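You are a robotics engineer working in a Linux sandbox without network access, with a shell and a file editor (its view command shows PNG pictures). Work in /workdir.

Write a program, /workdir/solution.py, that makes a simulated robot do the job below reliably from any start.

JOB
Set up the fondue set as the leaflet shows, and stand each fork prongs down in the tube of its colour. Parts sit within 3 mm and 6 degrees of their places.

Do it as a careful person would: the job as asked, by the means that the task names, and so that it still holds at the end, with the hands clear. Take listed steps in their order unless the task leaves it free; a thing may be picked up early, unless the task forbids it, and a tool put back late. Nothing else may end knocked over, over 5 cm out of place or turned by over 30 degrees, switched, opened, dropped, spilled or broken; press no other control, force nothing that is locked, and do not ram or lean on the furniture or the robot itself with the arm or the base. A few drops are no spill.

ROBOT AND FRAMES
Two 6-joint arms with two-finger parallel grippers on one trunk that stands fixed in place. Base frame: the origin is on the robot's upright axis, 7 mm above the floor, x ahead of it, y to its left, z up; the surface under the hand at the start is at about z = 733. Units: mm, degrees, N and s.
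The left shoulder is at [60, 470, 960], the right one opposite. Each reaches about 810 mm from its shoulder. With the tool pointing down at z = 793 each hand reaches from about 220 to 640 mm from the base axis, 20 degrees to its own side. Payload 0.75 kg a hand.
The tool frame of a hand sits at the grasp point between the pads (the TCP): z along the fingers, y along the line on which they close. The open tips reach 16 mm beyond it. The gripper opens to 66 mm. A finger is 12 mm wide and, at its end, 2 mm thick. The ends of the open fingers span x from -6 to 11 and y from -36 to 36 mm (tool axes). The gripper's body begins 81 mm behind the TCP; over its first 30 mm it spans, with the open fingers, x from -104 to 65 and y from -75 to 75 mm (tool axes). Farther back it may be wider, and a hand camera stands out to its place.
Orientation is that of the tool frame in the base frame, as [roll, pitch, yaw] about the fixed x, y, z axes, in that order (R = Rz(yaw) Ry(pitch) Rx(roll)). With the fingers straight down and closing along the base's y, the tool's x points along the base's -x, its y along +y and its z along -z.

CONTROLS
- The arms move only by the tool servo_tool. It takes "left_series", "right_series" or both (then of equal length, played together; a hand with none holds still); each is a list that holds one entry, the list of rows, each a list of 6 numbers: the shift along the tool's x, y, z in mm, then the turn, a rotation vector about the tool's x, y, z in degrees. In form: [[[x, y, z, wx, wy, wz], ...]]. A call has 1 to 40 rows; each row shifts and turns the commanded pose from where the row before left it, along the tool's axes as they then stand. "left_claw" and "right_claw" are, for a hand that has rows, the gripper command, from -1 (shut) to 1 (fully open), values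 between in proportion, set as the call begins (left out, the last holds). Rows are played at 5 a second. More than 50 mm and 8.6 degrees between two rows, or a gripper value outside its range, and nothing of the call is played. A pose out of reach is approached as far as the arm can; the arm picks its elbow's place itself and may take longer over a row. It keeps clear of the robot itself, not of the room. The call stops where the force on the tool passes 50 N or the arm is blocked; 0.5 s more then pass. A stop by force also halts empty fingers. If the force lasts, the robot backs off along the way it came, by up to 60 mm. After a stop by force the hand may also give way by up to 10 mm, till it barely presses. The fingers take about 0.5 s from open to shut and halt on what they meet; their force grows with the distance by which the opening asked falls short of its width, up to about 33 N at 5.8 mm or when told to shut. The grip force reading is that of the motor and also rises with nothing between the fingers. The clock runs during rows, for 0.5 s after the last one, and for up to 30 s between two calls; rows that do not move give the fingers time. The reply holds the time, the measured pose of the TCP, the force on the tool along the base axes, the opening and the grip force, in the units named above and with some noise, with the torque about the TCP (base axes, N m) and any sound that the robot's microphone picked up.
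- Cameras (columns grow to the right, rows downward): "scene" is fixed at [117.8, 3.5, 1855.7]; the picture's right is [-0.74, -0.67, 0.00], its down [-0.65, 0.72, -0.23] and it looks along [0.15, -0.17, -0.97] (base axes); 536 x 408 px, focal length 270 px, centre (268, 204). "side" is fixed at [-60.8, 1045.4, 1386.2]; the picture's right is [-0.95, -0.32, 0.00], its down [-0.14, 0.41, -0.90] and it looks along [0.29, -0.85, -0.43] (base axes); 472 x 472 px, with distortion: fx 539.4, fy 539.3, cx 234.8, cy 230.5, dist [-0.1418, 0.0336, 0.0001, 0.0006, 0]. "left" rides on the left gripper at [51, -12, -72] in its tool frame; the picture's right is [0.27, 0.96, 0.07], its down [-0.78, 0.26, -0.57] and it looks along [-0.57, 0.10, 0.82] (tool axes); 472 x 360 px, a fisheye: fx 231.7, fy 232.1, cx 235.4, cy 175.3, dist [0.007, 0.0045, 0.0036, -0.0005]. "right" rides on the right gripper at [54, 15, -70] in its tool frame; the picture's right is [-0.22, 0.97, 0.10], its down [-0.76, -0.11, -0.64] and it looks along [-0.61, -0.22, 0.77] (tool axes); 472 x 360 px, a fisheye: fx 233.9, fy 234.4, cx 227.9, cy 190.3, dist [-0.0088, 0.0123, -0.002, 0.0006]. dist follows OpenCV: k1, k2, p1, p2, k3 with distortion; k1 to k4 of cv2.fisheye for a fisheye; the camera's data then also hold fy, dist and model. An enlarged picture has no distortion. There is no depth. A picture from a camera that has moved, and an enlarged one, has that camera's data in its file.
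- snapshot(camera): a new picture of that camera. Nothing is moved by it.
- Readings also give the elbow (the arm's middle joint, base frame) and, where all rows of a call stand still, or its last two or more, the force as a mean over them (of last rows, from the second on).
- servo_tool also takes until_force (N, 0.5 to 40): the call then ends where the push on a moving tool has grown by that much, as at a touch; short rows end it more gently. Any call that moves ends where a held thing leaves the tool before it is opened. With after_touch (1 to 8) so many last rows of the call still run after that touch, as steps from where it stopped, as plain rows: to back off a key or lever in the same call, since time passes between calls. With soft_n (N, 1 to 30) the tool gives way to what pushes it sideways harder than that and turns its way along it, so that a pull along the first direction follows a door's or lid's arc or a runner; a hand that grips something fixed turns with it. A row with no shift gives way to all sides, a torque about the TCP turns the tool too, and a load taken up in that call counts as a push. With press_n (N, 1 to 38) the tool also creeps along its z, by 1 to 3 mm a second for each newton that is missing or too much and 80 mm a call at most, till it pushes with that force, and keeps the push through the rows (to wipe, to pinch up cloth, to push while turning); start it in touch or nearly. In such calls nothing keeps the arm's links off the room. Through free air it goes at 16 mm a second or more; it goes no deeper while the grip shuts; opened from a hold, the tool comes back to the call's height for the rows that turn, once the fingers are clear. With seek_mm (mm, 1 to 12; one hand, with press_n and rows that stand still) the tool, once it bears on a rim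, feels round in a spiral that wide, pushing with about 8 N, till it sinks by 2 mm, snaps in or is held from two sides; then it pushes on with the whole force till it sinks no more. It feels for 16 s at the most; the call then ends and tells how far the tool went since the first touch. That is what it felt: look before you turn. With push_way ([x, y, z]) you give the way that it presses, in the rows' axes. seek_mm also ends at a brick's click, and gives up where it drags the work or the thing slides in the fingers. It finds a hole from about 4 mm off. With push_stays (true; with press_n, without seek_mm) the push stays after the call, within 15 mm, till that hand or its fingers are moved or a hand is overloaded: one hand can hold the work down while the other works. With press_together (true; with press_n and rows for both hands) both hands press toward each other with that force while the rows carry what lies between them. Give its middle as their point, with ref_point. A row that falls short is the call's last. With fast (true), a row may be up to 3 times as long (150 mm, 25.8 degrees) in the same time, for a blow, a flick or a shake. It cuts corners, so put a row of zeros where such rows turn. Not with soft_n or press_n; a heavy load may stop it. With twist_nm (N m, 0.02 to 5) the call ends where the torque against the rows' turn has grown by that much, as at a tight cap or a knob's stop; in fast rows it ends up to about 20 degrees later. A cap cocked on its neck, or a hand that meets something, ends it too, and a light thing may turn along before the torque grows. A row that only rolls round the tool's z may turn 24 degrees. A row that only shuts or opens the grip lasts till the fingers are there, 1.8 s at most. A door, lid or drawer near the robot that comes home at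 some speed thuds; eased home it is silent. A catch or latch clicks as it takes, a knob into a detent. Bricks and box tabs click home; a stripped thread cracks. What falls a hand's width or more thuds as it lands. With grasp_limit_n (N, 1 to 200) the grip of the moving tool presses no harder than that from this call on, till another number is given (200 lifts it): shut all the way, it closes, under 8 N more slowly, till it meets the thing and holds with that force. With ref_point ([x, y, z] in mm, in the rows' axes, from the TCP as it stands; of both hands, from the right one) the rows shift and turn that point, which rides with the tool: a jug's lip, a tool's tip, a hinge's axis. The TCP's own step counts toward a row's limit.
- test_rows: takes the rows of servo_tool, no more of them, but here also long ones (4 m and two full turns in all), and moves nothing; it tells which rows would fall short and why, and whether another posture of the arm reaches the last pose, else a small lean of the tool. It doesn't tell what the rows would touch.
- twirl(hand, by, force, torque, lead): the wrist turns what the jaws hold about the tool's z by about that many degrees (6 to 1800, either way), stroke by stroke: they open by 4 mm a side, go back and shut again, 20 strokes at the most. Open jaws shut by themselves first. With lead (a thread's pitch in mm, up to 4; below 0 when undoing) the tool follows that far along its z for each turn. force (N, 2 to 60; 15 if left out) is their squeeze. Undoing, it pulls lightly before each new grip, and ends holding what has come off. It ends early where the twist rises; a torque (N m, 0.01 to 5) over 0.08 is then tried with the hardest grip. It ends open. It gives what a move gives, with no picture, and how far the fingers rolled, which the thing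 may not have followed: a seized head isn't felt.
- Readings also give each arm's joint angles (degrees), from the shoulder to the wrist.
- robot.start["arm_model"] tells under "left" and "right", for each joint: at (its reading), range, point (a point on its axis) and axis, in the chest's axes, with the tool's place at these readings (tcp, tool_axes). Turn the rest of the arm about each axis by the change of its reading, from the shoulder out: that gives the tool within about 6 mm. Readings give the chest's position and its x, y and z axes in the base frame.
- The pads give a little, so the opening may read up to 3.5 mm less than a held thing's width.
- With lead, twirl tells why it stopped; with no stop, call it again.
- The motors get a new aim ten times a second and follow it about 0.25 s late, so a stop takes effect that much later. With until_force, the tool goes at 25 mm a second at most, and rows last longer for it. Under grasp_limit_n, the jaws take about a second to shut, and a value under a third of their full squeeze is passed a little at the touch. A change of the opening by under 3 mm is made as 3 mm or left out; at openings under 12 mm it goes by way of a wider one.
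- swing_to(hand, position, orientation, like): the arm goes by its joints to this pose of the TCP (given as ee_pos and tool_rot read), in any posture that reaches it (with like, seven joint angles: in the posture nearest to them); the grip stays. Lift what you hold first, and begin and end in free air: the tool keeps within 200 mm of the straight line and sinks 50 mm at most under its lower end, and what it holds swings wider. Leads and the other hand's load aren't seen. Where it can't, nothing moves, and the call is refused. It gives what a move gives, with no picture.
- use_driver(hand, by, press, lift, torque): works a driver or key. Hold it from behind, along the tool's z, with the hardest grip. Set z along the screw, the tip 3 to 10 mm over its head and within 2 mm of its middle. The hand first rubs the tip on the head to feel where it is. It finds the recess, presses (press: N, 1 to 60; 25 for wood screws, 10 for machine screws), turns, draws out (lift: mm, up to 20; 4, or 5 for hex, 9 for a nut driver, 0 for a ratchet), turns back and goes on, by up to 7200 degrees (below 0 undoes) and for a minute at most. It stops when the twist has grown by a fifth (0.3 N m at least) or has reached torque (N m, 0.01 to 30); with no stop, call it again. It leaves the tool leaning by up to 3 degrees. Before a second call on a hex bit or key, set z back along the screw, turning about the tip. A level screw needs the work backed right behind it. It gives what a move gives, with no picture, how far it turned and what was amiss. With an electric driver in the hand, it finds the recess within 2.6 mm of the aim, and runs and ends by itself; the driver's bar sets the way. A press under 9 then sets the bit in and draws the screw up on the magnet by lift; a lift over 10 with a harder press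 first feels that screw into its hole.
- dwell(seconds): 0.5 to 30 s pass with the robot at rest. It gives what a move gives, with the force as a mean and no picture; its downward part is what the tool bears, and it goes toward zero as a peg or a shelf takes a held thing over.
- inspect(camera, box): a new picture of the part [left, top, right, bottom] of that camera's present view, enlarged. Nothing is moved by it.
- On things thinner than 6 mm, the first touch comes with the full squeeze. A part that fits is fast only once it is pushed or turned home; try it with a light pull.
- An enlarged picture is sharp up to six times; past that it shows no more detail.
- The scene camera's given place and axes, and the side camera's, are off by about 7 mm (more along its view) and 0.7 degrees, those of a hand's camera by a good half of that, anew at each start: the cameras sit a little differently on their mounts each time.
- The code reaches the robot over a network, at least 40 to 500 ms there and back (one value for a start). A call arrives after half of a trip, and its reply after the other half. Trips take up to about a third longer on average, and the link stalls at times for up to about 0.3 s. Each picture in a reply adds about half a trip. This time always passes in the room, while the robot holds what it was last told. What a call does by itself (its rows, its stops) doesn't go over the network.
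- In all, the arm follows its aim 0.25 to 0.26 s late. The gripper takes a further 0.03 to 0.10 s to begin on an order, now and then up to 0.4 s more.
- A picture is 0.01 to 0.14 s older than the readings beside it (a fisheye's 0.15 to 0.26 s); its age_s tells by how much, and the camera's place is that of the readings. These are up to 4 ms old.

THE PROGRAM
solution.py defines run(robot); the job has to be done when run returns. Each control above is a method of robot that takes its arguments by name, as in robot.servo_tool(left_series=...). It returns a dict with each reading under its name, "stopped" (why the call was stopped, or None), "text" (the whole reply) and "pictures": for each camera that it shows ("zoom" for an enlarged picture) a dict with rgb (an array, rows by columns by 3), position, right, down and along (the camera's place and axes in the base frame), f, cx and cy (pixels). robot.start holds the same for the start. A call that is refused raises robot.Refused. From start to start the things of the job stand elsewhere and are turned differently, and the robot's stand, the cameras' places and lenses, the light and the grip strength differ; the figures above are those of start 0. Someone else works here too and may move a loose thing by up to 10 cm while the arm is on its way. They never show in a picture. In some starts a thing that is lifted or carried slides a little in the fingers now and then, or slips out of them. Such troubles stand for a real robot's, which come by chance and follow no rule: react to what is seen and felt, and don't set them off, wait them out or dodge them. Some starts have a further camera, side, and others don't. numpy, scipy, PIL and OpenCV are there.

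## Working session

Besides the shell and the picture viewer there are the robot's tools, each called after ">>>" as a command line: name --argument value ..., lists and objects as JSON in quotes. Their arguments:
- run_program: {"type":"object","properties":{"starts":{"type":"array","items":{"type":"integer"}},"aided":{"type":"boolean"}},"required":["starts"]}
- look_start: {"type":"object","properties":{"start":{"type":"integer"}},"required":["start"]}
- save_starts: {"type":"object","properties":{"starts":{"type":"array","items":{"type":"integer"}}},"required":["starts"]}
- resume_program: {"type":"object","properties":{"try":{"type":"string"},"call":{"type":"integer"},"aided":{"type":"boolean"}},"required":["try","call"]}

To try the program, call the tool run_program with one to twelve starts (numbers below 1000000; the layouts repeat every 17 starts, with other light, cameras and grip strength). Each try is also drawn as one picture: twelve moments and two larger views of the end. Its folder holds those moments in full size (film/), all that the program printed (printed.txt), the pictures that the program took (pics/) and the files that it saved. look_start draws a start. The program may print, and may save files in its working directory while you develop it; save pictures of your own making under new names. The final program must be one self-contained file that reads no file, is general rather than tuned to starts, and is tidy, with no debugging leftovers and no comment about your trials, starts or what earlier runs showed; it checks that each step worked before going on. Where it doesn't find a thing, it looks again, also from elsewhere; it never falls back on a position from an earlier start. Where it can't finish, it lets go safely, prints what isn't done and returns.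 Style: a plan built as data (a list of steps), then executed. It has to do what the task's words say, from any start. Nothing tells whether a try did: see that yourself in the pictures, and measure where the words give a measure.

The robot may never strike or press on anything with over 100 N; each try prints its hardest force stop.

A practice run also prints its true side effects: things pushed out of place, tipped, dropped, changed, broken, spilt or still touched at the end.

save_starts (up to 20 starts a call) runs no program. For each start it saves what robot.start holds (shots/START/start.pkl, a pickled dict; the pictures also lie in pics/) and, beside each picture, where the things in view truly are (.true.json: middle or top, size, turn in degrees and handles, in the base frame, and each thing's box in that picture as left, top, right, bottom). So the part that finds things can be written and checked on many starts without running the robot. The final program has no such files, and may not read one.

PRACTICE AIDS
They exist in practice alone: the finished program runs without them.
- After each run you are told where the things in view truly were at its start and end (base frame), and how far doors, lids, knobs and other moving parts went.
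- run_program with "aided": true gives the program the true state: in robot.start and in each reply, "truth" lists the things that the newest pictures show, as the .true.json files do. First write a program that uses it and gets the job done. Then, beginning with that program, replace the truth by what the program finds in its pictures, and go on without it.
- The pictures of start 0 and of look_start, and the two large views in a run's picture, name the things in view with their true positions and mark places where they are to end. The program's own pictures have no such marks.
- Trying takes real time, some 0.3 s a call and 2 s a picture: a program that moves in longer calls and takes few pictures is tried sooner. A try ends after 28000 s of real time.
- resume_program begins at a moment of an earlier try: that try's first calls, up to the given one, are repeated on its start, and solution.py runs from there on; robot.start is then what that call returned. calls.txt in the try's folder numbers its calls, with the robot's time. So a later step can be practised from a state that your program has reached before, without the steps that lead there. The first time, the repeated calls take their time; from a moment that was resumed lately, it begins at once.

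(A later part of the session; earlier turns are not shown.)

```bash
cd /workdir && cat src/d_view.py src/e_belief.py
```

```text
# ---------------------------------------------------------------------------
# Pictures: projecting edges into them and measuring where the edges lie
# ---------------------------------------------------------------------------

def camera_pose(picture):
    axes = np.c_[picture["right"], picture["down"], picture["along"]]
    u, _, v = np.linalg.svd(axes)
    return pose(picture["position"], u @ v)


class Image:
    """A picture without distortion; its axes may be turned against those of its camera."""

    def __init__(self, picture, turned=np.eye(4)):
        self.rgb = np.ascontiguousarray(picture["rgb"])
        self.f = float(picture["f"])
        self.centre = np.array([picture["cx"], picture["cy"]], float) - 0.5
        self.turned = turned
        self.size = np.array(self.rgb.shape[1::-1])
        self.tones = np.log(self.rgb.astype(np.float32) + 30)
        self.blurred = {}

    def smooth(self, sigma):
        if sigma not in self.blurred:
            self.blurred[sigma] = cv2.GaussianBlur(self.tones, (0, 0), sigma)
        return self.blurred[sigma]

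    def maps(self):
        return edge_maps(self.smooth(0.8), 1)

    def pixels(self, points):
        return points[..., :2] / np.maximum(points[..., 2:], 1e-3) * self.f + self.centre

    def contains(self, pixels, border=2):
        return ((pixels >= border) & (pixels <= self.size - 1 - border)).all(-1)

    def colours(self, points):
        pixels = self.pixels(points)
        x, y = np.round(pixels[self.contains(pixels)]).astype(int).T
        return self.tones[y, x]

    def normals(self, points, tangents):
        """Unit normals of the projected edges, and the pixels that a millimetre of edge covers."""
        along = (tangents[:, :2] - points[:, :2] / points[:, 2:] * tangents[:, 2:]) / points[:, 2:] * self.f
        length = np.linalg.norm(along, axis=1)
        return np.c_[-along[:, 1], along[:, 0]] / np.maximum(length, 1e-9)[:, None], length

    def edges_across(self, pixels, normals, reach, blur, keep=4):
        """The offsets along each normal at which edges lie, and their strengths from 0 to 1."""
        stride = max(0.5, 0.6 * blur)
        offsets = np.arange(-math.ceil(reach / stride) - 2, math.ceil(reach / stride) + 3) * stride
        tangents = np.c_[normals[:, 1], -normals[:, 0]]
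        line = pixels[:, None] + offsets[None, :, None] * normals[:, None]
        side = 1.2 * blur * tangents[:, None]
        strips = [cv2.remap(self.smooth(blur), (line + k * side).astype(np.float32), None, cv2.INTER_CUBIC,
                            borderMode=cv2.BORDER_REPLICATE) for k in (-1, 0, 1)]
        across = np.linalg.norm(np.gradient(sum(strips) / 3, stride, axis=1), axis=2)
        along = np.linalg.norm(strips[2] - strips[0], axis=2) / (2.4 * blur)
        before, here, after = across[:, :-2], across[:, 1:-1], across[:, 2:]
        contrast = (np.maximum(here - 1.5 * along[:, 1:-1], 0) * math.hypot(blur, 0.8)) ** 2
        strength = contrast / (contrast + 0.05 ** 2) * (0.7 + 0.3 * contrast / (contrast + 0.2 ** 2))
        strength *= (here > before) & (here >= after) & self.contains(line[:, 1:-1], 1)
        peak = offsets[1:-1] + stride * 0.5 * (before - after) / np.minimum(before - 2 * here + after, -1e-9)
        best = np.argsort(-strength * np.exp(-0.5 * (offsets[1:-1] / reach) ** 2), axis=1)[:, :keep]
        strength = np.take_along_axis(strength, best, 1)
        return np.where(strength > 0, np.take_along_axis(peak, best, 1), 0), strength


DIRECTIONS = 12


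def edge_maps(tones, slack):
    """For each edge direction, how well each pixel serves as such an edge, at half the picture's size."""
    gx, gy = cv2.Scharr(tones, -1, 1, 0, scale=1 / 32), cv2.Scharr(tones, -1, 0, 1, scale=1 / 32)
    xx, yy, xy = (sum(cv2.split(product)) for product in (gx * gx, gy * gy, gx * gy))
    power = np.hypot(xx - yy, 2 * xy)
    angle = 0.5 * np.arctan2(2 * xy, xx - yy)
    ridge = power / (cv2.dilate(power, np.ones((3, 3))) + 1e-9)
    strength = 255 * power / (power + 0.04 ** 2) * ridge
    kernel = cv2.getStructuringElement(cv2.MORPH_ELLIPSE, (2 * slack + 1,) * 2)
    maps = []
    for k in range(DIRECTIONS):
        fit = np.cos(angle - np.float32(k * np.pi / DIRECTIONS)) ** 2
        fit *= fit * fit
        single = cv2.dilate((strength * fit * fit).astype(np.uint8), kernel)
        maps.append(cv2.GaussianBlur(single, (0, 0), 1.2)[::2, ::2].astype(np.uint16))
    return maps


def match_edges(maps, pixels, normals, low, size):
    """The mean edge response of at most 250 points, shifted from low on in steps of two pixels."""
    total = np.zeros(size[::-1], np.uint16)
    bins = np.round(np.arctan2(normals[:, 1], normals[:, 0]) / np.pi * DIRECTIONS).astype(int) % DIRECTIONS
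    height, width = maps[0].shape
    for (x, y), k in zip(np.round((pixels + low) / 2).astype(int).tolist(), bins.tolist()):
        x0, y0, x1, y1 = max(x, 0), max(y, 0), min(x + size[0], width), min(y + size[1], height)
        if x0 < x1 and y0 < y1:
            total[y0 - y:y1 - y, x0 - x:x1 - x] += maps[k][y0:y1, x0:x1]
    return total.astype(np.float32) / (255 * max(len(pixels), 1))


def some(count, most):
    return np.unique(np.linspace(0, count - 1, min(count, most)).astype(int))


@dataclass
class Fit:
    """A shape's pose in the axes of a picture, and what the edges tell about a step from there."""
    at: np.ndarray
    score: float = 0.0
    length: float = 0.0
    information: np.ndarray = None
    pull: np.ndarray = None


class Sighting:
    """One shape in one picture, behind the shapes that may hide it (each with its pose and a margin)."""

    def __init__(self, image, shape, screens=()):
        self.image, self.shape, self.screens = image, shape, screens

    def scale(self, at):
        """Pixels per millimetre."""
        return self.image.f / max(apply(at, self.shape.middle)[2], 60.0)

    def edges(self, at, pitch=4.0):
        """The visible edge points, their tangents, edge numbers, and the share of pitch that each covers."""
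        eye, spacing = inverse(at)[:3, 3], pitch / self.scale(at)
        points, tangents, numbers = self.shape.outline(eye, spacing)
        seen = apply(at, points)
        keep = np.flatnonzero((seen[:, 2] > 15) & self.image.contains(self.image.pixels(seen)))
        keep = keep[~self.shape.hides(points[keep], eye)]
        for shape, place, margin in self.screens:
            back = inverse(place)
            keep = keep[~shape.hides(apply(back, seen[keep]), back[:3, 3], margin)]
        stretch = self.image.normals(seen[keep], tangents[keep] @ at[:3, :3].T)[1]
        return points[keep], tangents[keep], numbers[keep], np.minimum(1, stretch * spacing / pitch)

    def slopes(self, at, points, tangents):
        """The edge points' pixels and normals, and how a step of the shape moves them along the normals."""
        seen = apply(at, points)
        normals = self.image.normals(seen, tangents @ at[:3, :3].T)[0]
        slope = np.c_[normals, -(normals * seen[:, :2]).sum(1) / seen[:, 2]] * self.image.f / seen[:, 2:] @ at[:3, :3]
        return self.image.pixels(seen), normals, np.c_[slope, np.radians(np.cross(points, slope))]

    def fit(self, expected, covariance):
        """The best fit among the poses that the covariance allows."""
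        points, tangents, _, cover = self.edges(expected, 8.0)
        if cover.sum() < 5:
            return Fit(expected)
        slopes = self.slopes(expected, points, tangents)[2]
        doubt = float(np.sqrt(np.percentile(((slopes @ covariance) * slopes).sum(1), 90)))
        if doubt < 2.5:
            return self.settle(expected, expected, covariance, doubt + 0.7)
        starts = self.guesses(expected, covariance, points[cover > 0.4], tangents[cover > 0.4])
        fits = [self.settle(start, expected, covariance, 3.5) for start in starts]
        surprise = [self.surprise(fit, expected, covariance) for fit in fits]
        return max(zip(fits, surprise), key=lambda pair: pair[0].score - 0.003 * pair[1])[0]

    @staticmethod
    def surprise(fit, expected, covariance):
        off = unstep(inverse(expected) @ fit.at)
        return float(off @ np.linalg.solve(covariance + 0.1 ** 2 * np.eye(6), off))

    def guesses(self, expected, covariance, points, tangents, keep=3):
        """Poses drawn from the covariance, each slid over the picture to where its edges match best."""
        if len(points) < 5:
            return [expected]
        chosen = some(len(points), 160)
        points, tangents, image = points[chosen], tangents[chosen], self.image
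        middle = points[np.argmin(np.linalg.norm(points - points.mean(0), axis=1))]
        seen = apply(expected, middle)
        across = np.c_[np.eye(2), -seen[:2] / seen[2]] * image.f / seen[2] @ expected[:3, :3]
        moves = np.c_[across, np.radians(np.cross(middle, across))]
        spot = moves @ covariance @ moves.T + 2.0 * np.eye(2)
        gain = covariance @ moves.T @ np.linalg.inv(spot)
        values, vectors = np.linalg.eigh(covariance - gain @ moves @ covariance)
        root = vectors * np.sqrt(np.maximum(values, 0))
        bend = np.sqrt(np.percentile(((self.slopes(expected, points, tangents)[2] @ root) ** 2).sum(1), 90))
        draws = np.random.default_rng(0).normal(size=(int(np.clip(2 * bend ** 2, 1, 150)), 6))
        draws[0] = 0
        reach = 2 * np.ceil(np.clip(1.7 * np.sqrt(np.diag(spot)), 2, 90)).astype(int)
        shifts = np.stack(np.meshgrid(*(np.arange(-r, r + 1, 2) for r in reach)), -1)
        penalty = 0.004 * ((shifts @ np.linalg.inv(spot)) * shifts).sum(-1)
        found = []
        for draw in draws:
            at = expected @ step(root @ draw)
            pixels, normals, _ = self.slopes(at, points, tangents)
            response = match_edges(image.maps, pixels, normals, -reach, tuple(reach + 1)) - penalty
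            best = np.unravel_index(response.argmax(), response.shape)
            aim = image.pixels(apply(at, middle)) + shifts[best]
            for _ in range(3):
                at = at @ step(gain @ (aim - image.pixels(apply(at, middle))))
            found.append((response[best] - 0.002 * draw @ draw, at))
        return [at for _, at in sorted(found, key=lambda pair: -pair[0])[:keep]]

    def settle(self, at, expected, covariance, slack):
        """Draws the shape onto the edges near it, with a tolerance in pixels that shrinks by rounds."""
        finest = max(0.9, 0.25 * self.scale(at))
        rounds = [s for s in slack * 0.65 ** np.arange(6) if s > 1.1 * finest] + [finest] * 2
        for sigma in rounds:
            points, tangents, numbers, cover = self.edges(at)
            if cover.sum() < 8:
                return Fit(at)
            pixels, normals, slopes = self.slopes(at, points, tangents)
            offsets, strength = self.image.edges_across(pixels, normals, 2.5 * sigma + 1, 0.8)
            back, move = unstep(inverse(at) @ expected), np.zeros(6)
            for _ in range(4):
                near = strength * np.exp(-0.5 * ((offsets - (slopes @ move)[:, None]) / sigma) ** 2)
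                shares = near / (near.sum(1, keepdims=True) + 0.15) * cover[:, None]
                # The points of one edge share its errors, so a long edge counts for less than their sum.
                crowd = np.bincount(numbers, shares.sum(1))[numbers]
                weights = shares / ((0.6 * sigma) ** 2 + crowd * (0.25 * finest) ** 2)[:, None]
                information = slopes.T @ (slopes * weights.sum(1)[:, None])
                pull = slopes.T @ (weights * offsets).sum(1)
                move = back + covariance @ np.linalg.solve(np.eye(6) + information @ covariance,
                                                           pull - information @ back)
            at = at @ step(move)
        score = float(near.max(1) @ cover / cover.sum())
        return Fit(at, score, 4.0 * cover.sum() / self.scale(at), information, pull - information @ move)


# ---------------------------------------------------------------------------
# What is believed about every pose, and how surely
# ---------------------------------------------------------------------------

class Belief:
    """A Kalman filter over small corrections to all frames."""

    def __init__(self):
        self.mean, self.covariance = np.zeros(0), np.zeros((0, 0))

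    def allot(self, count):
        first = len(self.mean)
        self.mean, self.covariance = np.pad(self.mean, (0, count)), np.pad(self.covariance, (0, count))
        return slice(first, first + count)

    def fade(self, index, covariance, keep=0.0):
        """Keeps this share of what is known about these corrections; the rest is drawn anew."""
        self.mean[index] *= keep
        self.covariance[index, :] *= keep
        self.covariance[:, index] *= keep
        self.covariance[index, index] += (1 - keep ** 2) * covariance

    @staticmethod
    def link(frame, other):
        """How the corrections move a frame against another, along the axes of the first."""
        return adjoint(inverse(frame.pose)) @ (frame.slopes() - other.slopes())

    def doubt(self, frame, other):
        link = self.link(frame, other)
        return link @ self.covariance @ link.T

    def absorb(self, frame, other, at, information, pull=np.zeros(6)):
        """Takes in a measurement which says that the frame has the pose at in the other frame."""
        prior = self.mean.copy()
        for _ in range(3):
            link = self.link(frame, other)
            off = unstep(inverse(other.pose @ at) @ frame.pose) + link @ (prior - self.mean)
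            spill = self.covariance @ link.T
            gain = spill @ np.linalg.inv(np.eye(6) + information @ link @ spill)
            self.mean = prior + gain @ (pull - information @ off)
        self.covariance -= gain @ information @ spill.T
        self.covariance = (self.covariance + self.covariance.T) / 2


class Frame:
    """A pose within a parent frame (or the base frame), with its correction in the belief."""

    def __init__(self, belief, parent=None, local=HERE, covariance=np.zeros((6, 6))):
        self.belief, self.index = belief, belief.allot(6)
        self.put(parent, local, covariance)

    def put(self, parent, local, covariance):
        self.parent, self.nominal = parent, local
        self.belief.fade(self.index, covariance)

    def loosen(self, covariance):
        self.belief.covariance[self.index, self.index] += covariance

    @property
    def local(self):
        return self.nominal @ step(self.belief.mean[self.index])

    @property
    def pose(self):
        return self.parent.pose @ self.local if self.parent else self.local

    def slopes(self):
        slopes = self.parent.slopes() if self.parent else np.zeros((6, len(self.belief.mean)))
        slopes[:, self.index] += adjoint(self.pose)
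        return slopes


class Thing(Frame):
    """A part or an obstacle. It has no parent for as long as its place isn't known."""

    def __init__(self, belief, kind, colour=None):
        super().__init__(belief)
        self.kind, self.colour = kind, colour
        self.name = f"{colour} {kind.name}" if colour else kind.name
        self.seated = False

    @property
    def located(self):
        return self.parent.located if isinstance(self.parent, Thing) else self.parent is not None

    @property
    def shape(self):
        return self.kind.shape

    @property
    def middle(self):
        return apply(self.pose, self.shape.middle)
```

```bash
cd /workdir && cat src/f_top.py src/h_world.py
```

```text
# ---------------------------------------------------------------------------
# The table from above: where each kind of thing may lie
# ---------------------------------------------------------------------------

AREA = np.array([[130.0, -740.0], [820.0, 600.0]])      # the part of the table that the arms reach
DOWNWARD = turn(0, 180)


def tile_boxes(picture, height):
    """Boxes of the overhead picture that cover the table at about a pixel per millimetre."""
    grid = np.stack(np.meshgrid(*(np.arange(a, b + 1, 30) for a, b in AREA.T), [height]), -1).reshape(-1, 3)
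    seen, whole = apply(inverse(camera_pose(picture)), grid), Image(picture)
    pixels = whole.pixels(seen)
    pixels = pixels[whole.contains(pixels, 0)]
    size = whole.size * max(1 / 5.5, whole.f / np.median(seen[:, 2]))
    low, high = pixels.min(0), pixels.max(0)
    counts = np.ceil((high - low - 0.06 * size) / (0.94 * size)).astype(int)
    corners = itertools.product(*map(np.linspace, low, high - size, counts))
    return [[*map(float, corner), *map(float, corner + size)] for corner in map(np.array, corners)
            if (np.abs(pixels - corner - size / 2) < 0.47 * size).all(1).any()]


def join_tiles(whole, tiles, eye, height):
    """One picture from the place of the camera that looks straight down."""
    f, (x, y) = eye[2, 3] - height, eye[:2, 3]
    cx, cy = x - AREA[0, 0], AREA[1, 1] - y
    size = (int(AREA[1, 0] - AREA[0, 0]) + 360, int(AREA[1, 1] - AREA[0, 1]))
    turned = pose(rotation=eye[:3, :3].T @ DOWNWARD[:3, :3])
    rays = turned[:3, :3] @ np.linalg.inv([[f, 0, cx - 0.5], [0, f, cy - 0.5], [0, 0, 1]])
    total = np.full((size[1], size[0], 4), 1e-9, np.float32)
    for picture in [whole, *tiles]:
        rows, columns = (np.minimum(np.arange(n), np.arange(n)[::-1]) for n in picture["rgb"].shape[:2])
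        weight = np.clip((np.minimum.outer(rows, columns) - 1) / 12, 0, 1) * (1e-4 if picture is whole else 1)
        lens = np.array([[picture["f"], 0, picture["cx"] - 0.5], [0, picture["f"], picture["cy"] - 0.5], [0, 0, 1]])
        layers = np.dstack([picture["rgb"] * weight[..., None], weight]).astype(np.float32)
        total += cv2.warpPerspective(layers, lens @ rays, size, flags=cv2.INTER_LINEAR | cv2.WARP_INVERSE_MAP)
    rgb = np.clip(total[..., :3] / total[..., 3:] + 0.5, 0, 255).astype(np.uint8)
    return Image(dict(rgb=rgb, f=f, cx=cx, cy=cy), turned)


class TopSearch:
    """Slides and turns the level edges of a shape over the table, each at its own height."""

    def __init__(self, image):
        self.image, self.maps = image, edge_maps(image.smooth(0.9), 2)
        self.corner = shift(AREA[0, 0], AREA[1, 1]) @ DOWNWARD
        self.size = tuple(((AREA[1] - AREA[0] + [100, 0]) // 2).astype(int).tolist())
        self.cells = apply(self.corner, np.stack(np.meshgrid(*map(np.arange, self.size), [0]), -1)[:, :, 0] * 2)

    def level_maps(self, table, height):
        plane = (table @ shift(z=height) @ self.corner)[:3, [0, 1, 3]] * [2, 2, 1]
        lens = np.c_[np.eye(2) * self.image.f, self.image.centre] / 2
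        warp, size = np.r_[lens, [UP]] @ plane, (self.size[0] + 80, self.size[1])
        return [cv2.warpPerspective(m, warp, size, flags=cv2.INTER_LINEAR | cv2.WARP_INVERSE_MAP) for m in self.maps]

    @staticmethod
    def template(shape, rest):
        """The level edges that show from above; short edges get more than their share of the points."""
        back = inverse(rest)
        eyes = [apply(back, polar(r, a, 5000)[:3, 3]) for r, a in ((1, 0), (900, 10), (900, 130), (900, 250))]
        points, tangents, numbers = shape.outline(eyes[0], 1.5)
        keep = ~np.any([shape.hides(points, eye) for eye in eyes], 0) & (np.abs(tangents @ rest[2, :3]) < 0.3)
        shares = np.cumsum(keep / np.sqrt(np.bincount(numbers)[numbers]))
        chosen = np.searchsorted(shares, spread(keep.sum(), 2.0) * shares[-1])
        return apply(rest, points[chosen]), tangents[chosen] @ rest[:3, :3].T

    def candidates(self, table, kind, rest, yaws, weights, count):
        """The best poses on the table (given in the picture's axes), with a weight for each place of the anchor."""
        points, tangents = self.template(kind.shape, rest)
        levels = np.round(points[:, 2] / 7)
        groups = [(levels == n, self.level_maps(table, points[levels == n, 2].mean())) for n in np.unique(levels)]
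        anchor = apply(rest, kind.anchor)
        best, best_yaw = np.zeros(weights.shape, np.float32), np.zeros(weights.shape)
        for yaw in yaws:
            spin = (DOWNWARD @ turn(2, yaw))[:3, :3]
            pixels, normals = (points - anchor) @ spin[:2].T, tangents @ spin[[1, 0]].T * [-1, 1]
            response = sum(match_edges(maps, pixels[g], normals[g], 0, self.size) * np.float32(g.mean())
                           for g, maps in groups)
            best_yaw[response > best] = yaw
            best = np.maximum(best, response)
        best *= weights
        found = []
        for _ in range(count):
            row, column = np.unravel_index(best.argmax(), best.shape)
            if best[row, column] > 0.1:
                found.append(flat(*self.cells[row, column], best_yaw[row, column]) @ shift(*-anchor[:2]) @ rest)
            cv2.circle(best, (int(column), int(row)), 5, 0.0, -1)
        return found


def chroma(tones):
    return np.stack([tones[..., 0] - tones[..., 1], (tones[..., 0] + tones[..., 1]) / 2 - tones[..., 2]], -1)


def likeness(tones, grey, colour):
    """From 0 to 1, how much more these tones resemble a colour than the other colours, wood or grey."""
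    references = np.array([COLOURS[colour], *(v for k, v in COLOURS.items() if k != colour), (0.18, 0.4), (0, 0)])
    distances = ((chroma(tones - grey)[..., None, :] - references) ** 2).sum(-1)
    shares = np.exp((distances.min(-1, keepdims=True) - distances) / 0.06)
    return shares[..., 0] / shares.sum(-1)


# ---------------------------------------------------------------------------
# The world: all things, and looking at them
# ---------------------------------------------------------------------------

SEEN = 0.38         # the share of its edges by which a thing counts as seen


@dataclass
class Shot:
    """A picture, the frame of its camera, and the arm that carries the camera."""
    image: Image
    camera: Frame
    arm: Arm = None

    @property
    def back(self):
        """The base frame in the picture's axes."""
        return inverse(self.camera.pose @ self.image.turned)


def upright_at(place, point):
    """Level axes at a point of a thing that has this pose, in the thing's own frame."""
    return inverse(place) @ shift(*apply(place, point))


class World:
    def __init__(self, robot):
        self.robot, self.belief = robot, Belief()
        self.table = Frame(self.belief, None, shift(z=733), loose((0, 0, 8, 0.03, 0.03, 0)))
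        self.overview = robot.start["pictures"]["scene"]
        self.overhead = Frame(self.belief, None, camera_pose(self.overview), loose((7, 7, 12, 0.7, 0.7, 0.7)))
        self.arms = [Arm(robot, self.belief, side) for side in ("right", "left")]
        self.things = [Thing(self.belief, kind) for kind in (SLAB, LEAFLET, POT, RING, REST, BLOCK, COVER, CUP, TIN)]
        self.slab, self.leaflet, self.pot, self.ring, self.rest, self.block, self.cover, self.cup, self.tin = self.things
        self.forks = [Thing(self.belief, FORK, colour) for colour in COLOURS]
        self.legs = [Thing(self.belief, LEG) for _ in SOCKETS]
        self.things += self.forks + self.legs

    def others(self, thing=None):
        return [other for other in self.things if other.located and other is not thing]

    def sighting(self, shot, thing):
        back = shot.back
        screens = [(other.shape, back @ other.pose, 0.8) for other in self.others(thing)]
        for arm in self.arms:
            if arm is shot.arm:
                screens.append((whole_fingers(round(arm.opening)), back @ arm.hand.pose, 0.5))
            elif not arm.parked:
                screens += [(shape, back @ place, 2.0) for shape, place in arm.body()]
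        return Sighting(shot.image, thing.shape, screens)

    def absorb(self, shot, thing, fit):
        self.belief.absorb(thing, shot.camera, shot.image.turned @ fit.at, fit.information, fit.pull)

    def measure(self, shot, thing, jolt=None):
        """Fits a thing to a picture and takes the fit in if it is good. A jolt is how it may have been shifted."""
        sighting, expected = self.sighting(shot, thing), shot.back @ thing.pose
        covariance = self.belief.doubt(thing, shot.camera)
        fit = sighting.fit(expected, covariance)
        if jolt is not None:
            shifted = sighting.fit(expected, covariance + jolt)
            if shifted.score > max(fit.score + 0.04, SEEN) and shifted.length > 0.6 * fit.length:
                thing.loosen(jolt)
                fit = shifted
        if fit.score > SEEN:
            self.absorb(shot, thing, fit)
        return fit

    def shots(self, arm, points, most=2, widest=220):
        """Enlarged pictures from a hand's camera that cover the points."""
        size, pixels = np.array(arm.lens["rgb"].shape[1::-1]), arm.fisheye(points)
        pixels = pixels[((pixels > 0) & (pixels < size)).all(1) & (np.linalg.norm(pixels - size / 2, axis=1) < 215)]
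        groups = [pixels] if len(pixels) else []
        while 0 < len(groups) < most and np.ptp(groups[0], axis=0).max() > widest:
            along = groups[0][:, np.ptp(groups[0], axis=0).argmax()]
            first = along < (along.min() + along.max()) / 2
            groups = sorted([groups[0][first], groups[0][~first], *groups[1:]], key=lambda g: -np.ptp(g, axis=0).max())
        found = []
        for group in groups:
            half = np.clip(np.ptp(group, axis=0).max() / 2 + 12, 50, widest / 2 + 20)
            middle = np.clip((group.min(0) + group.max(0)) / 2, half, size - half)
            found.append(self.enlarge(arm, [*(middle - half), *(middle + half)]))
        return found

    def enlarge(self, arm, box):
        picture = self.robot.inspect(camera=arm.side, box=[float(side) for side in box])["pictures"]["zoom"]
        arm.note_tool(camera_pose(picture) @ inverse(arm.camera.nominal))
        return Shot(Image(picture), arm.camera, arm)

    def look(self, arm, points, things, most=2):
        """Measures things (each with its jolt) round the points; returns those that were seen."""
        shots = self.shots(arm, points, most)
        fits = [(thing, self.measure(shot, thing, jolt)) for thing, jolt in things for shot in shots]
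        return {thing for thing, fit in fits if fit.score > SEEN}

    def top_shot(self):
        """The table from the overhead camera."""
        height = self.table.pose[2, 3]
        whole = self.robot.snapshot(camera="scene")["pictures"]["scene"]
        tiles = [self.robot.inspect(camera="scene", box=box)["pictures"]["zoom"] for box in tile_boxes(whole, height)]
        return Shot(join_tiles(whole, tiles, self.overhead.pose, height), self.overhead)

    def survey(self, shot):
        """Checks that the loose things lie where they are believed to, and searches for those that don't."""
        held = [arm.held for arm in self.arms]
        things = [thing for thing in self.things if not thing.seated and thing not in held]
        for thing in things:
            if thing.parent is self.table and not self.still_there(shot, thing):
                thing.parent = None
        self.search(shot, things)

    def still_there(self, shot, thing):
        fit = self.measure(shot, thing, self.nudge(thing))
        return fit.score > SEEN or fit.length < 40

    def search(self, shot, things):
        search = TopSearch(shot.image)
        for thing in things:
            if thing.parent is self.block and self.block.located and not self.still_there(shot, thing):
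                thing.parent = None
            if thing.parent is None and self.find(shot, search, thing) and thing is self.block:
                for leg, hole in zip(self.legs, BLOCK_HOLES):
                    if leg.parent is None:
                        leg.put(self.block, hole, loose((0.4, 0.4, 0.3, 1, 1, 0)))

    def nudge(self, thing, distance=5.0, angle=5.0):
        """The covariance of a push along the table."""
        spin = angle if thing.kind.period or tilt_of(thing.pose) > 45 else 0
        return loose((distance, distance, 0, 0, 0, spin), upright_at(thing.pose, thing.shape.middle))

    def grey(self, shot):
        """The tone of the slab's top."""
        spots = [[x, y, 15] for x in range(30, 90, 10) for y in range(-80, 81, 10)]
        tones = shot.image.colours(apply(shot.back @ self.slab.pose, spots)) if self.slab.located else []
        return np.median(tones, 0) if len(tones) else np.zeros(3)

    def weights(self, shot, search, thing):
        """How likely it is, from what else lies there and from the colour, that the anchor is over each cell."""
        cells = search.cells.reshape(-1, 3)
        weights = np.ones(len(cells))
        if thing is self.rest:
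            weights *= np.linalg.norm(cells - self.ring.local[:3, 3], axis=1) < 30 if self.ring.located else 0
        else:
            eye = inverse(shot.back)[:3, 3]
            for other in self.others(thing):
                back = inverse(other.pose)
                covered = other.shape.hides(apply(back @ self.table.pose, cells), apply(back, eye), 0.0)
                weights[covered] *= 0.6 if other in (self.slab, self.rest) else 0.2
        if thing is self.leaflet and self.slab.located:
            weights *= cells[:, 0] > self.slab.local[0, 3] - 50
        if thing.colour:
            pixels = shot.image.pixels(apply(shot.back @ self.table.pose, search.cells + [0, 0, 12]))
            tones = cv2.remap(shot.image.smooth(1.5), pixels.astype(np.float32), None, cv2.INTER_LINEAR)
            weights *= likeness(tones, self.grey(shot), thing.colour).ravel()
        return weights.reshape(search.cells.shape[:2])

    def find(self, shot, search, thing):
        """Searches the table for a thing and gives it its place."""
        kind, table = thing.kind, shot.back @ self.table.pose
        sighting, weights = self.sighting(shot, thing), self.weights(shot, search, thing)
        pitch, fits = max(2.0, 170 / (kind.shape.radius + norm(kind.anchor - kind.shape.middle))), []
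        for rest in kind.rests:
            period = kind.period if tilt_of(rest) < 45 else 360
            yaws = np.arange(-135, -45, pitch) if kind is LEAFLET else np.arange(0, period or 1, pitch)
            for place in search.candidates(table, kind, rest, yaws, weights, 4):
                sigma = (25 if kind is LEAFLET else 2.5, 2.5, 8, 0.5, 0.5, pitch if period else 0)
                about = HERE if kind is LEAFLET else upright_at(place, kind.anchor)
                fits.append((sighting.fit(table @ place, loose(sigma, about)), place, period))
        fits = [entry for entry in fits if entry[0].score > SEEN and entry[0].length > 1.5 * kind.shape.radius]
        if not fits:
            return False
        fit, place, period = max(fits, key=lambda entry: entry[0].score)
        lifted, sigma = self.footing(thing, place)
        thing.put(self.table, lifted, loose((40, 40, *sigma, 20 if period else 0), upright_at(place, kind.anchor)))
        self.absorb(shot, thing, fit)
        return True

    def footing(self, thing, place):
        """The pose of a thing on what lies under it, and the doubt about its height and its tilt."""
        if thing is self.leaflet:
            return place, (3, 2, 2)
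        if thing is self.ring and (not self.rest.located or gap(self.rest.local, place)[0] < 25):
            return shift(z=12) @ place, (0.3, 0.2, 0.2)
        points = apply(self.table.pose @ place, thing.kind.points)
        touched = [other for other in self.others(thing) if thing.kind.grasps
                   and other.shape.distance(apply(inverse(other.pose), points)).min() < -4]
        return (shift(z=10) @ place, (8, 8, 8)) if touched else (place, (0.2, 0.15, 0.15))

    def tube_colours(self, shot):
        """The tube that belongs to each colour."""
        rim = [polar(8.2, angle, 72)[:3, 3] for angle in range(0, 360, 20)]
        tones = [shot.image.colours(apply(shot.back @ self.slab.pose @ tube, rim)) for tube in TUBES]
        shades = np.array([chroma(np.median(t, 0) - self.grey(shot)) if len(t) else np.zeros(2) for t in tones])
        order = max(itertools.permutations(range(len(TUBES))),
                    key=lambda order: (shades[list(order)] * list(COLOURS.values())).sum())
        return {colour: TUBES[k] for colour, k in zip(COLOURS, order)}
```

```bash
cd /workdir && cat src/i_plan.py build.sh devtools.py dev_tail.py dev.py t_plan.py x_keep.py
```

```text
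# ---------------------------------------------------------------------------
# Planning: grasps, places to set a thing down, routes and viewpoints
# ---------------------------------------------------------------------------

AMPLE = 45.0        # more room than this doesn't count
HOVER = 45.0        # how high over a grasp the hand comes and goes


def room(obstacles, points, radii=0.0):
    """For each row of points, the least room between them and the obstacles (shapes with their poses)."""
    spots, radii = points.reshape(-1, 3), np.broadcast_to(radii, points.shape[:-1]).ravel()
    least, columns = np.full(len(spots), AMPLE), np.ascontiguousarray(spots.T)
    for shape, place in obstacles:
        corners, near = apply(place, shape.corners), np.ones(len(spots), bool)
        for values, low, high in zip(columns, corners.min(0) - AMPLE, corners.max(0) + AMPLE):
            near &= (values + radii > low) & (values - radii < high)
        if near.any():
            least[near] = np.minimum(least[near], shape.distance(apply(inverse(place), spots[near])) - radii[near])
    return least.reshape(points.shape[:-1]).min(-1)


def carried(poses, points):
    """The points as they lie for each of the poses."""
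    return points @ poses[:, :3, :3].transpose(0, 2, 1) + poses[:, None, :3, 3]


@dataclass
class Move:
    """One pick and place. The thing is gripped as if it were turned by spin, which leaves it as it was."""
    cost: float
    arm: Arm
    grasp: Grasp
    spin: np.ndarray
    target: np.ndarray      # where the thing so turned comes to rest
    final: bool


class Planner:
    def __init__(self, world):
        self.world = world
        self.ground = None

    def mark_ground(self):
        """Notes the outline round the things as they first lie: within it there is surely table."""
        points = np.vstack([apply(inverse(self.world.table.pose) @ thing.pose, thing.kind.points)
                            for thing in self.world.others() if thing is not self.world.leaflet])
        self.ground = cv2.convexHull(points[:, :2].astype(np.float32))

    def obstacles(self, arm, apart=None):
        found = [(thing.shape, thing.pose) for thing in self.world.others(apart)]
        return found + [part for other in self.world.arms if other is not arm for part in other.body()]

    def clearance(self, arm, tools, opening, apart=None, load=None):
        """The room that the arm, with a load at its pose in the hand, has to things and to the table."""
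        points, radii = hand_points(round(opening))
        if load:
            points = np.vstack([points, apply(load.local, load.kind.points)])
            radii = np.pad(radii, (0, len(load.kind.points)))
        points, obstacles = carried(tools, points), self.obstacles(arm, apart)
        around = np.minimum(room(obstacles + [(MOUNT, HERE)], points, radii),
                            room(obstacles, arm.links_at(tools), ARM_RADIUS))
        return around, (points[..., 2] - radii).min(1) - self.world.table.pose[2, 3]

    @staticmethod
    def reach(arm, kind, places, rise, grasps=slice(None)):
        """The tool's poses and their strain, by place, spin and grasp."""
        tools = places[:, None, None] @ kind.turns[None, :, None] @ kind.grips[grasps]
        return tools, np.maximum(strain(arm.joints_for(tools)), strain(arm.joints_for(shift(z=rise) @ tools), 2))

    def grasp_costs(self, arm, thing, place, rise, wanted):
        """For each wanted grasp of a thing at a place: the least cost, and the spin that gives it."""
        kind = thing.kind
        tools, costs = (values[0] for values in self.reach(arm, kind, place[None], rise))
        costs[:, ~wanted] = np.inf
        costs[costs > np.sort(costs, 0)[min(7, len(costs) - 1)]] = np.inf
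        openings = np.array([grasp.opening for grasp in kind.grasps])
        for opening in np.unique(openings):
            chosen = np.isfinite(costs) & (openings == opening)
            if chosen.any():
                around, over = self.clearance(arm, tools[chosen], opening, thing)
                around = np.minimum(around, self.clearance(arm, shift(z=rise) @ tools[chosen], opening, thing)[0] - 5)
                points, radii = hand_points(round(opening))
                own = room([(kind.shape, place)], carried(tools[chosen], points), radii)
                free = (around > 0.2) & (over > 0.2) & (own > 1)
                costs[chosen] += np.where(free, 2.5 * (1 - np.minimum(around / 14, 1)) ** 2, np.inf)
        return costs.min(0), kind.turns[costs.argmin(0)]

    def move_for(self, thing, target, rise, shunned=()):
        """The best way to bring a thing to its target, or else to a place from which that can be done."""
        kind, picks, puts, moves = thing.kind, {}, {}, []
        own = np.array([grasp.cost + 1.5 * sum(grasp is other for other in shunned) for grasp in kind.grasps])
        for arm in self.world.arms:
            costs, spins = self.grasp_costs(arm, thing, thing.pose, HOVER, np.isfinite(own))
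            picks[arm] = (costs + own, spins)
            puts[arm] = self.grasp_costs(arm, thing, target, rise, np.isfinite(own))
            moves.append(self.pair(arm, kind, picks[arm], puts[arm], target, True))
        best = min(moves, key=lambda move: move.cost)
        if best.cost > 6:
            ends = {arm: costs + own for arm, (costs, _) in puts.items()}
            for spot in self.spots(thing, picks, ends):
                first = [self.pair(arm, kind, picks[arm], self.grasp_costs(arm, thing, spot, HOVER, np.isfinite(costs)),
                                   spot, False) for arm, (costs, _) in picks.items()]
                move = min(first, key=lambda move: move.cost)
                move.cost += 4 + min((self.grasp_costs(arm, thing, spot, HOVER, np.isfinite(costs))[0] + costs).min()
                                     for arm, costs in ends.items())
                best = min(best, move, key=lambda move: move.cost)
        if np.isinf(best.cost):
            raise Trouble(f"there is no way to grip the {thing.name} and to put it in its place")
        return best

    @staticmethod
    def pair(arm, kind, pick, put, target, final):
        k = np.argmin(pick[0] + put[0])
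        return Move(pick[0][k] + put[0][k], arm, kind.grasps[k], pick[1][k], target @ put[1][k], final)

    def spots(self, thing, picks, ends, count=5):
        """Free places on the table that promise an easy first move and an easy second one."""
        kind, rest = thing.kind, thing.kind.rests[0]
        period, middle = kind.period if tilt_of(rest) < 45 else 360, apply(rest, kind.shape.middle)
        corners, inset = self.ground[:, 0], 0.6 * np.ptp(apply(rest, kind.points)[:, :2], axis=0).min() / 2 + 8
        places = np.array([self.world.table.pose @ flat(x, y, 0, yaw) @ shift(*-middle[:2]) @ rest
                           for x, y in itertools.product(*map(np.arange, corners.min(0), corners.max(0), (25, 25)))
                           if cv2.pointPolygonTest(self.ground, (float(x), float(y)), True) > inset
                           for yaw in np.arange(0, period or 1, 20)])
        outline = carried(places, kind.points[some(len(kind.points), 60)])
        space = room([(other.shape, other.pose) for other in self.world.others(thing)], outline)
        sides = np.diff(corners, axis=0, append=corners[:1])
        inward = unit(sides[:, ::-1] * [-1, 1])
        inside = (outline[..., :2] @ inward.T - (corners * inward).sum(1)).min((1, 2))
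        keep = (space > 12) & (inside > -0.5 * inset)
        places, bounds = places[keep], 2 * (1 - space[keep] / AMPLE) ** 2
        for legs in ({arm: costs for arm, (costs, _) in picks.items()}, ends):
            least = np.full(len(places), np.inf)
            for arm, costs in legs.items():
                grasps = np.argsort(costs)[:min(16, np.isfinite(costs).sum())]
                for first in range(0, len(places) if len(grasps) else 0, 200):
                    some_places = slice(first, first + 200)
                    tools, strains = self.reach(arm, kind, places[some_places], HOVER, grasps)
                    strains[(tools[..., 2, 2] > -0.3) | (np.abs(tools[..., 2, 1]) > 0.1)] = np.inf
                    least[some_places] = np.minimum(least[some_places], (strains + costs[grasps]).min((1, 2)))
            bounds += least
        chosen = []
        for k in np.argsort(bounds)[:np.isfinite(bounds).sum()]:
            if len(chosen) < count and all(sum(gap(places[k], other)) > 45 for other in chosen):
                chosen.append(places[k])
        return chosen

    @staticmethod
    def ways(arm, goal, shares):
        """Rows of poses from the hand to the goal: turning about the upright for a level load, else by the joints."""
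        start = arm.hand.pose
        if not (arm.held and arm.held.kind.level):
            return [np.array([arm.tool_at(q) for q in arm.joints + shares[:, None] * (arm.joints_for(goal) - arm.joints)])]
        ends = np.array([start[:3, 3], goal[:3, 3]]) - arm.shoulder[:3, 3]
        ends = np.c_[np.hypot(ends[:, 0], ends[:, 1]), np.degrees(np.arctan2(ends[:, 1], ends[:, 0])), ends[:, 2]]
        twist = yaw_of(goal @ inverse(start))
        return [np.array([pose((arm.shoulder @ polar(*(ends[0] + share * (ends[1] - ends[0]))))[:3, 3],
                               (turn(2, share * angle) @ blend(start, turn(2, -twist) @ goal, share))[:3, :3])
                          for share in shares]) for angle in (twist, twist - math.copysign(360, twist))]

    def route(self, arm, goal):
        """Joint readings, one for each row, that lead the hand and its load to the goal with room to spare."""
        steps = np.linspace(0, 1, 31)
        doubt = math.sqrt(np.trace(self.world.belief.doubt(arm.hand, self.world.slab)[:3, :3]))
        tried = []
        for rise, draw in sorted(itertools.product((0, 25, 55, 95, 150, 220), (0, 60, 140)), key=sum):
            for tools in self.ways(arm, goal, steps ** 2 * (3 - 2 * steps)):
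                outward = unit((tools[:, :3, 3] - arm.shoulder[:3, 3]) * [1, 1, 0])
                tools[:, :3, 3] += np.sin(np.pi * steps)[:, None] * (rise * UP - draw * outward)
                path = arm.joints_for(tools)
                if np.isinf(strain(path[1:], 6)).any() or np.abs(np.diff(path, axis=0)).max() > 30:
                    continue
                spare = np.minimum(*self.clearance(arm, tools, max(arm.opening, arm.claw), arm.held, arm.held))
                away = np.linalg.norm(tools[:, None, :3, 3] - tools[[0, -1], :3, 3], axis=2)
                need = np.minimum((spare[[0, -1]] - 1.5 + 0.25 * away).min(1), min(20 + 1.5 * doubt, AMPLE - 1))
                if (spare >= need).all():
                    return self.paced(arm, tools, path)
                tried.append(((spare - np.minimum(need, 6)).min(), len(tried), tools, path))
        if not tried or max(tried)[0] < 0:
            raise Trouble(f"the {arm.side} arm finds no free way")
        return self.paced(arm, *max(tried)[2:])

    @staticmethod
    def paced(arm, tools, path):
        pace = 26 if arm.held else 36
        gaps = np.array([gap(a, b) for a, b in zip(tools, tools[1:])])
        efforts = np.max([gaps[:, 0], 5.5 * gaps[:, 1], 4.5 * np.abs(np.diff(path, axis=0)).max(1)], 0) / pace
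        marks = np.r_[0, np.cumsum(efforts + 1e-6)]
        return np.transpose([np.interp(eased(int(marks[-1]) + 1) * marks[-1], marks, q) for q in path.T])

    def viewpoints(self, arm, points, distances, seen_from=(), apart=None, wish=lambda tools: 0):
        """Poses of the hand, the best first, from which its camera sees the points, unlike those it has had."""
        aim = shift(*points.mean(0))
        tools = np.array([aim @ turn(2, heading) @ turn(1, 180 - lean) @ turn(2, roll) @ shift(20, 0, -distance)
                          for lean in (10, 25, 40, 55, 68) for heading in range(0, 360, 20)
                          for roll in range(-120, 121, 40) for distance in distances])
        joints = arm.joints_for(tools)
        costs = strain(joints) + np.abs(joints - arm.joints).max(1) / 150 + wish(tools)
        costs += np.linalg.norm(tools[:, :3, 3] - aim[:3, 3], axis=1) / 150
        for other in seen_from:
            costs += 4 * np.exp(-np.linalg.norm((joints - other) * [1, 1, 1, 1, 1.5, 0.6], axis=1) / 50)
        best = np.argsort(costs)[:min(150, np.isfinite(costs).sum())]
        if not len(best):
            return []
        doubt = math.sqrt(np.trace(self.world.belief.doubt(arm.hand, self.world.slab)[:3, :3]))
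        spare = np.minimum(*self.clearance(arm, shift(z=-1.5 * doubt) @ tools[best], arm.claw))
        best, obstacles = best[spare > 30][:60], self.obstacles(arm, apart)
        for k in best:
            eye = (tools[k] @ arm.camera.local)[:3, 3]
            hidden = [shape.hides(apply(inverse(at), points), apply(inverse(at), eye)) for shape, at in obstacles]
            costs[k] += 8 * np.any(hidden, 0).mean()
        return tools[best[np.argsort(costs[best])]]
#!/bin/bash
# build.sh            -> final program;  build.sh dev [extra.py] -> instrumented
cd /workdir
cat src/*.py > solution.py
if [ "$1" = dev ]; then cat devtools.py dev_tail.py $2 >> solution.py; fi
python3 -m py_compile solution.py && wc -l solution.py
NAMES={'slate slab':SLAB,'burner cup':CUP,'fuel paste tin':TIN,'burner cover':COVER,'iron ring':RING,'small caquelon':POT,'long fork':FORK,'leg block':BLOCK,'leaflet':LEAFLET,'wooden rest':REST,'stove leg':LEG}
CENTRE={'slab':(0,0,43.5),'burner cup':(0,-27,11),'burner cover':(0,-27,7.5),'fuel tin':(0,0,14),'iron ring':(0,0,2.5),'caquelon':(-41.5,0,33.5),'fork':(0,0,102.5),'leg block':(0,0,12.5),'wooden rest':(0,0,6),'stove leg':(0,0,44.5),'leaflet':(0,70,131)}
def versus(thing,truth):
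    c=apply(thing.pose,CENTRE[thing.kind.name]); T=[t for t in truth if NAMES.get(t['name']) is thing.kind]
    if not T: return None
    t=min(T,key=lambda t:norm(c-t['centre'])); return np.r_[c-t['centre'],wrap(yaw_of(thing.pose)-t['yaw'],thing.kind.period or 1e-9) if tilt_of(thing.pose)<45 else 0]
def draw(out,world,shot,thing,colour=(0,0,255),k=1):
    at=shot.back@thing.pose
    for u in shot.image.pixels(apply(at,world.sighting(shot,thing).edges(at,6)[0])): cv2.circle(out,tuple(np.round((u+.5)*k*8-4).astype(int).tolist()),8,colour,-1,cv2.LINE_AA,3)

# ======== dev instrumentation ========
import time, traceback, pickle, os
np.set_printoptions(precision=1,suppress=True,linewidth=200)
LOG=open('log.txt','w'); G={'truth':[], 'n':0,'clock':0,'t0':time.time(),'call':0,'shots':[]}
def log(*a): print('%5.0f #%d'%(G['clock'],G['call']),*a,file=LOG,flush=True)
class Spy:
    def __init__(s,r): s.r=r; s.start=r.start; s.Refused=r.Refused
    def __getattr__(s,n):
        def f(**k):
            r=getattr(s.r,n)(**k); G['call']+=1; G['clock']=r.get('clock',G['clock']); G['reply']=r
            if r.get('truth'): G['truth']=r['truth']
            if r.get('stopped'): log('STOPPED',r['stopped'],'|',r['text'][:200])
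            for line in r.get('text','').split('\n'):
                if any(w in line.lower() for w in('sound','thud','click','heard')): log('SOUND',line[:150])
            return r
        return f
def wrapm(cls,name,after=None,before=None):
    old=getattr(cls,name)
    def new(*a,**k):
        if before: before(*a,**k)
        r=old(*a,**k)
        if after: after(r,*a,**k)
        return r
    setattr(cls,name,staticmethod(new) if isinstance(cls.__dict__[name],staticmethod) else new)
def sd(w,a,b): return np.sqrt(np.diag(w.belief.doubt(a,b)))
def _pre(w,shot,thing,jolt=None): G['pre']=shot.back@thing.pose
def _meas(fit,w,shot,thing,jolt=None):
    if not hasattr(shot,'n'): G['n']+=1; shot.n=G['n']; shot.out=np.ascontiguousarray((255*(shot.image.rgb[...,::-1]/255.)**.7).astype('u1'))
    if not shot.arm and fit.score>SEEN: return
    c=shift(*thing.shape.middle); d=unstep(inverse(G['pre']@c)@fit.at@c)
    log('   pic',shot.n,thing.name,'score %.2f len %d'%(fit.score,fit.length),'d',d,'' if fit.score>SEEN else 'MISS')
    if fit.length>0:
        draw(shot.out,w,shot,thing,(0,0,255) if fit.score>SEEN else (255,0,255)); cv2.imwrite('o%03d.jpg'%shot.n,shot.out,[1,85])
    if KEEP and shot.arm: G['shots'].append(dict(n=shot.n,name=thing.name,kind=thing.kind.name,pic=dict(rgb=shot.image.rgb,f=shot.image.f,cx=shot.image.centre[0]+.5,cy=shot.image.centre[1]+.5),at=shot.back@thing.pose,pre=G['pre'],score=fit.score,hand=shot.back@shot.arm.hand.pose,opening=shot.arm.opening,held=shot.arm.held is thing,table=shot.back@w.table.pose,others=[(t.kind.name,shot.back@t.pose) for t in w.others(thing)]))
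KEEP=False
wrapm(World,'measure',_meas,_pre)
def true_rel(w,thing):
    """truth of a thing (nearest of its kind) relative to the true slab, next to the belief"""
    T=G['truth']; sl=[t for t in T if t['name']=='slate slab']; c=apply(thing.pose,CENTRE[thing.kind.name]); C=[t for t in T if NAMES.get(t['name']) is thing.kind]
    if sl: G['slab']=flat(*sl[0]['centre'],sl[0]['yaw'])@shift(z=-43.5)
    if not C or 'slab' not in G: return ''
    t=min(C,key=lambda t:norm(c-t['centre'])); rel=apply(inverse(G['slab']),t['centre'])
    return 'true %s yaw %.0f tilt %s belief-true %s'%(rel,wrap(t['yaw']-yaw_of(G['slab'])),t['tilt'],apply(inverse(w.slab.pose),c)-rel)
def _look(r,w,arm,points,things,most=2):
    if things: log('  ',things[-1][0].name,'tilt %.1f'%tilt_of(things[-1][0].pose),true_rel(w,things[-1][0]))
wrapm(World,'look',_look)
wrapm(World,'find',lambda r,w,sh,se,th:log('find',th.name,r,th.pose[:3,3] if r else ''))
wrapm(Worker,'find_mount',lambda f,k,arm:log('mount %.2f'%f.score,k.world.belief.mean[arm.camera.index]))
wrapm(Worker,'calibrate',lambda r,k,arm:log('calib',arm.side,'off',k.world.belief.mean[arm.offsets],'base',k.world.belief.mean[arm.base.index],'cam',k.world.belief.mean[arm.camera.index],'sd',sd(k.world,arm.hand,k.world.slab)))
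wrapm(Planner,'move_for',lambda m,p,th,*a,**k:log('MOVE',th.name,m.arm.side,'cost %.1f'%m.cost,'grasp',[g is m.grasp for g in th.kind.grasps].index(True),'final' if m.final else m.target[:3,3],'real %.0f'%(time.time()-G['t0'])))
def _str(r,arm,tool,pace=12,free=True): log('     straight','' if free else 'contact','err',arm.hand.pose[:3,3]-tool[:3,3],'%.1f'%gap(arm.hand.pose,tool)[1],'res',arm.residue,'open',arm.opening)
wrapm(Arm,'straight',_str)
wrapm(Arm,'grip',lambda r,arm,o,*a,**k:log('   grip',o,'->',arm.opening,G['reply'][arm.side+'_grip_force']))
wrapm(Worker,'weigh',lambda r,arm,res:log('   mass %.2f'%arm.mass))
wrapm(Worker,'travel',lambda r,k,arm,tool:log('   travel',arm.side,'err',arm.hand.pose[:3,3]-tool[:3,3],'q',np.round(arm.joints).astype(int),'open',arm.opening))
_init=Trouble.__init__
def _ti(s,*a): log('TROUBLE',*a); _init(s,*a)
Trouble.__init__=_ti
_run=run
def run(robot):
    try: (experiment if 'experiment' in globals() else _run)(Spy(robot))
    except Exception: log(traceback.format_exc()); print(traceback.format_exc()[-600:])
    log('END real %.0f'%(time.time()-G['t0']))
    if KEEP: pickle.dump(G['shots'],open('shots.pkl','wb'))
import glob,pickle,sys,time,json
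for f in sorted(glob.glob('/workdir/src/*.py')): exec(compile(open(f).read(),f,'exec'))
from montage import montage
np.set_printoptions(precision=2,suppress=True,linewidth=200)
exec(open('/workdir/devtools.py').read())
exec(open('dev.py').read())
import truth
def world_of(s):
    st=pickle.load(open(f'shots/{s}/start.pkl','rb'))
    class R: start=st
    w=World(R); T=truth.things(s); z=[t for t in T if t['name']=='slate slab'][0]['foot_top_z'][0]; w.table.nominal=shift(z=z); w.belief.covariance*=1e-3
    free={k.name:[t for t in w.things if t.kind is k] for k in NAMES.values()}
    for t in T:
        k=NAMES.get(t['name'])
        if not k or not free[k.name]: continue
        if k is FORK: P=flat(*t['centre'],t['yaw'])@turn(1,-90)
        elif k is LEAFLET: P=flat(*t['centre'],t['yaw'])
        else: P=flat(*t['centre'],t['yaw'])
        P=P@shift(*-np.array(CENTRE[k.name])); P[2,3]=z+(6 if k is FORK else 12 if k is RING else 5 if k is LEG else 0)
        free[k.name].pop().put(w.table,inverse(w.table.pose)@P,np.zeros((6,6)))
    for a in w.arms: a.joints=solve(inverse(a.shoulder)@flat(230,a.sign*680,1080,a.sign*50)@turn(1,180)); a.parked=True
    return w
if __name__=='__main__':
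  for s in map(int,sys.argv[1:]):
    w=world_of(s); P=Planner(w); P.mark_ground(); S=w.slab.pose; print('start',s,[t.name for t in w.things if not t.located]); t0=time.time()
    R=w.arms[0].shoulder[:3,3]; far=lambda L:sorted(L,key=lambda a:-norm((S@a)[:3,3]-R))
    steps=[(w.cup,SEAT@turn(2,-15),20),(w.tin,SEAT@shift(z=2),35),(w.cover,SEAT@flat(0,0,22,15),22)]+[(l,so,38) for l,so in zip(w.legs,far(SOCKETS))]+[(w.ring,SEAT@shift(z=80),22),(w.pot,SEAT@shift(z=85),20)]+[(f,t,85) for f,t in zip(w.forks,far(TUBES))]
    for th,seat,rise in steps:
        out=[]
        for _ in range(3):
            try: m=P.move_for(th,S@seat,rise)
            except Trouble as e: out.append('NONE'); break
            a=m.arm; q0=a.joints; t1=th.pose@m.spin@m.grasp.at; t2=m.target@m.grasp.at; k=[g is m.grasp for g in th.kind.grasps].index(True)
            try:
                a.opening=a.claw=m.grasp.opening; r=P.route(a,shift(z=HOVER)@t1); a.joints=a.joints_for(shift(z=max(HOVER,rise))@t1); a.held=th; a.opening=m.grasp.width; a.claw=0; th.put(a.hand,inverse(m.grasp.at),np.zeros((6,6)))
                r2=P.route(a,shift(z=rise)@t2); rows='%d+%d'%(len(r),len(r2))
            except Trouble as e: rows='NOROUTE'
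            out.append('%s c%.1f g%d(%.1f) %s %s%s'%(a.side[0],m.cost,k,m.grasp.cost,rows,np.round(a.joints_for(t2)).astype(int).tolist(),'' if m.final else np.round(apply(m.target,th.shape.middle)[:2]).astype(int).tolist()))
            a.held=None; a.joints=q0; th.put(w.table,inverse(w.table.pose)@m.target,np.zeros((6,6)))
            if m.final: break
        print('  %-12s'%th.kind.name,' | '.join(out))
    print('  time',time.time()-t0)
KEEP=True
```

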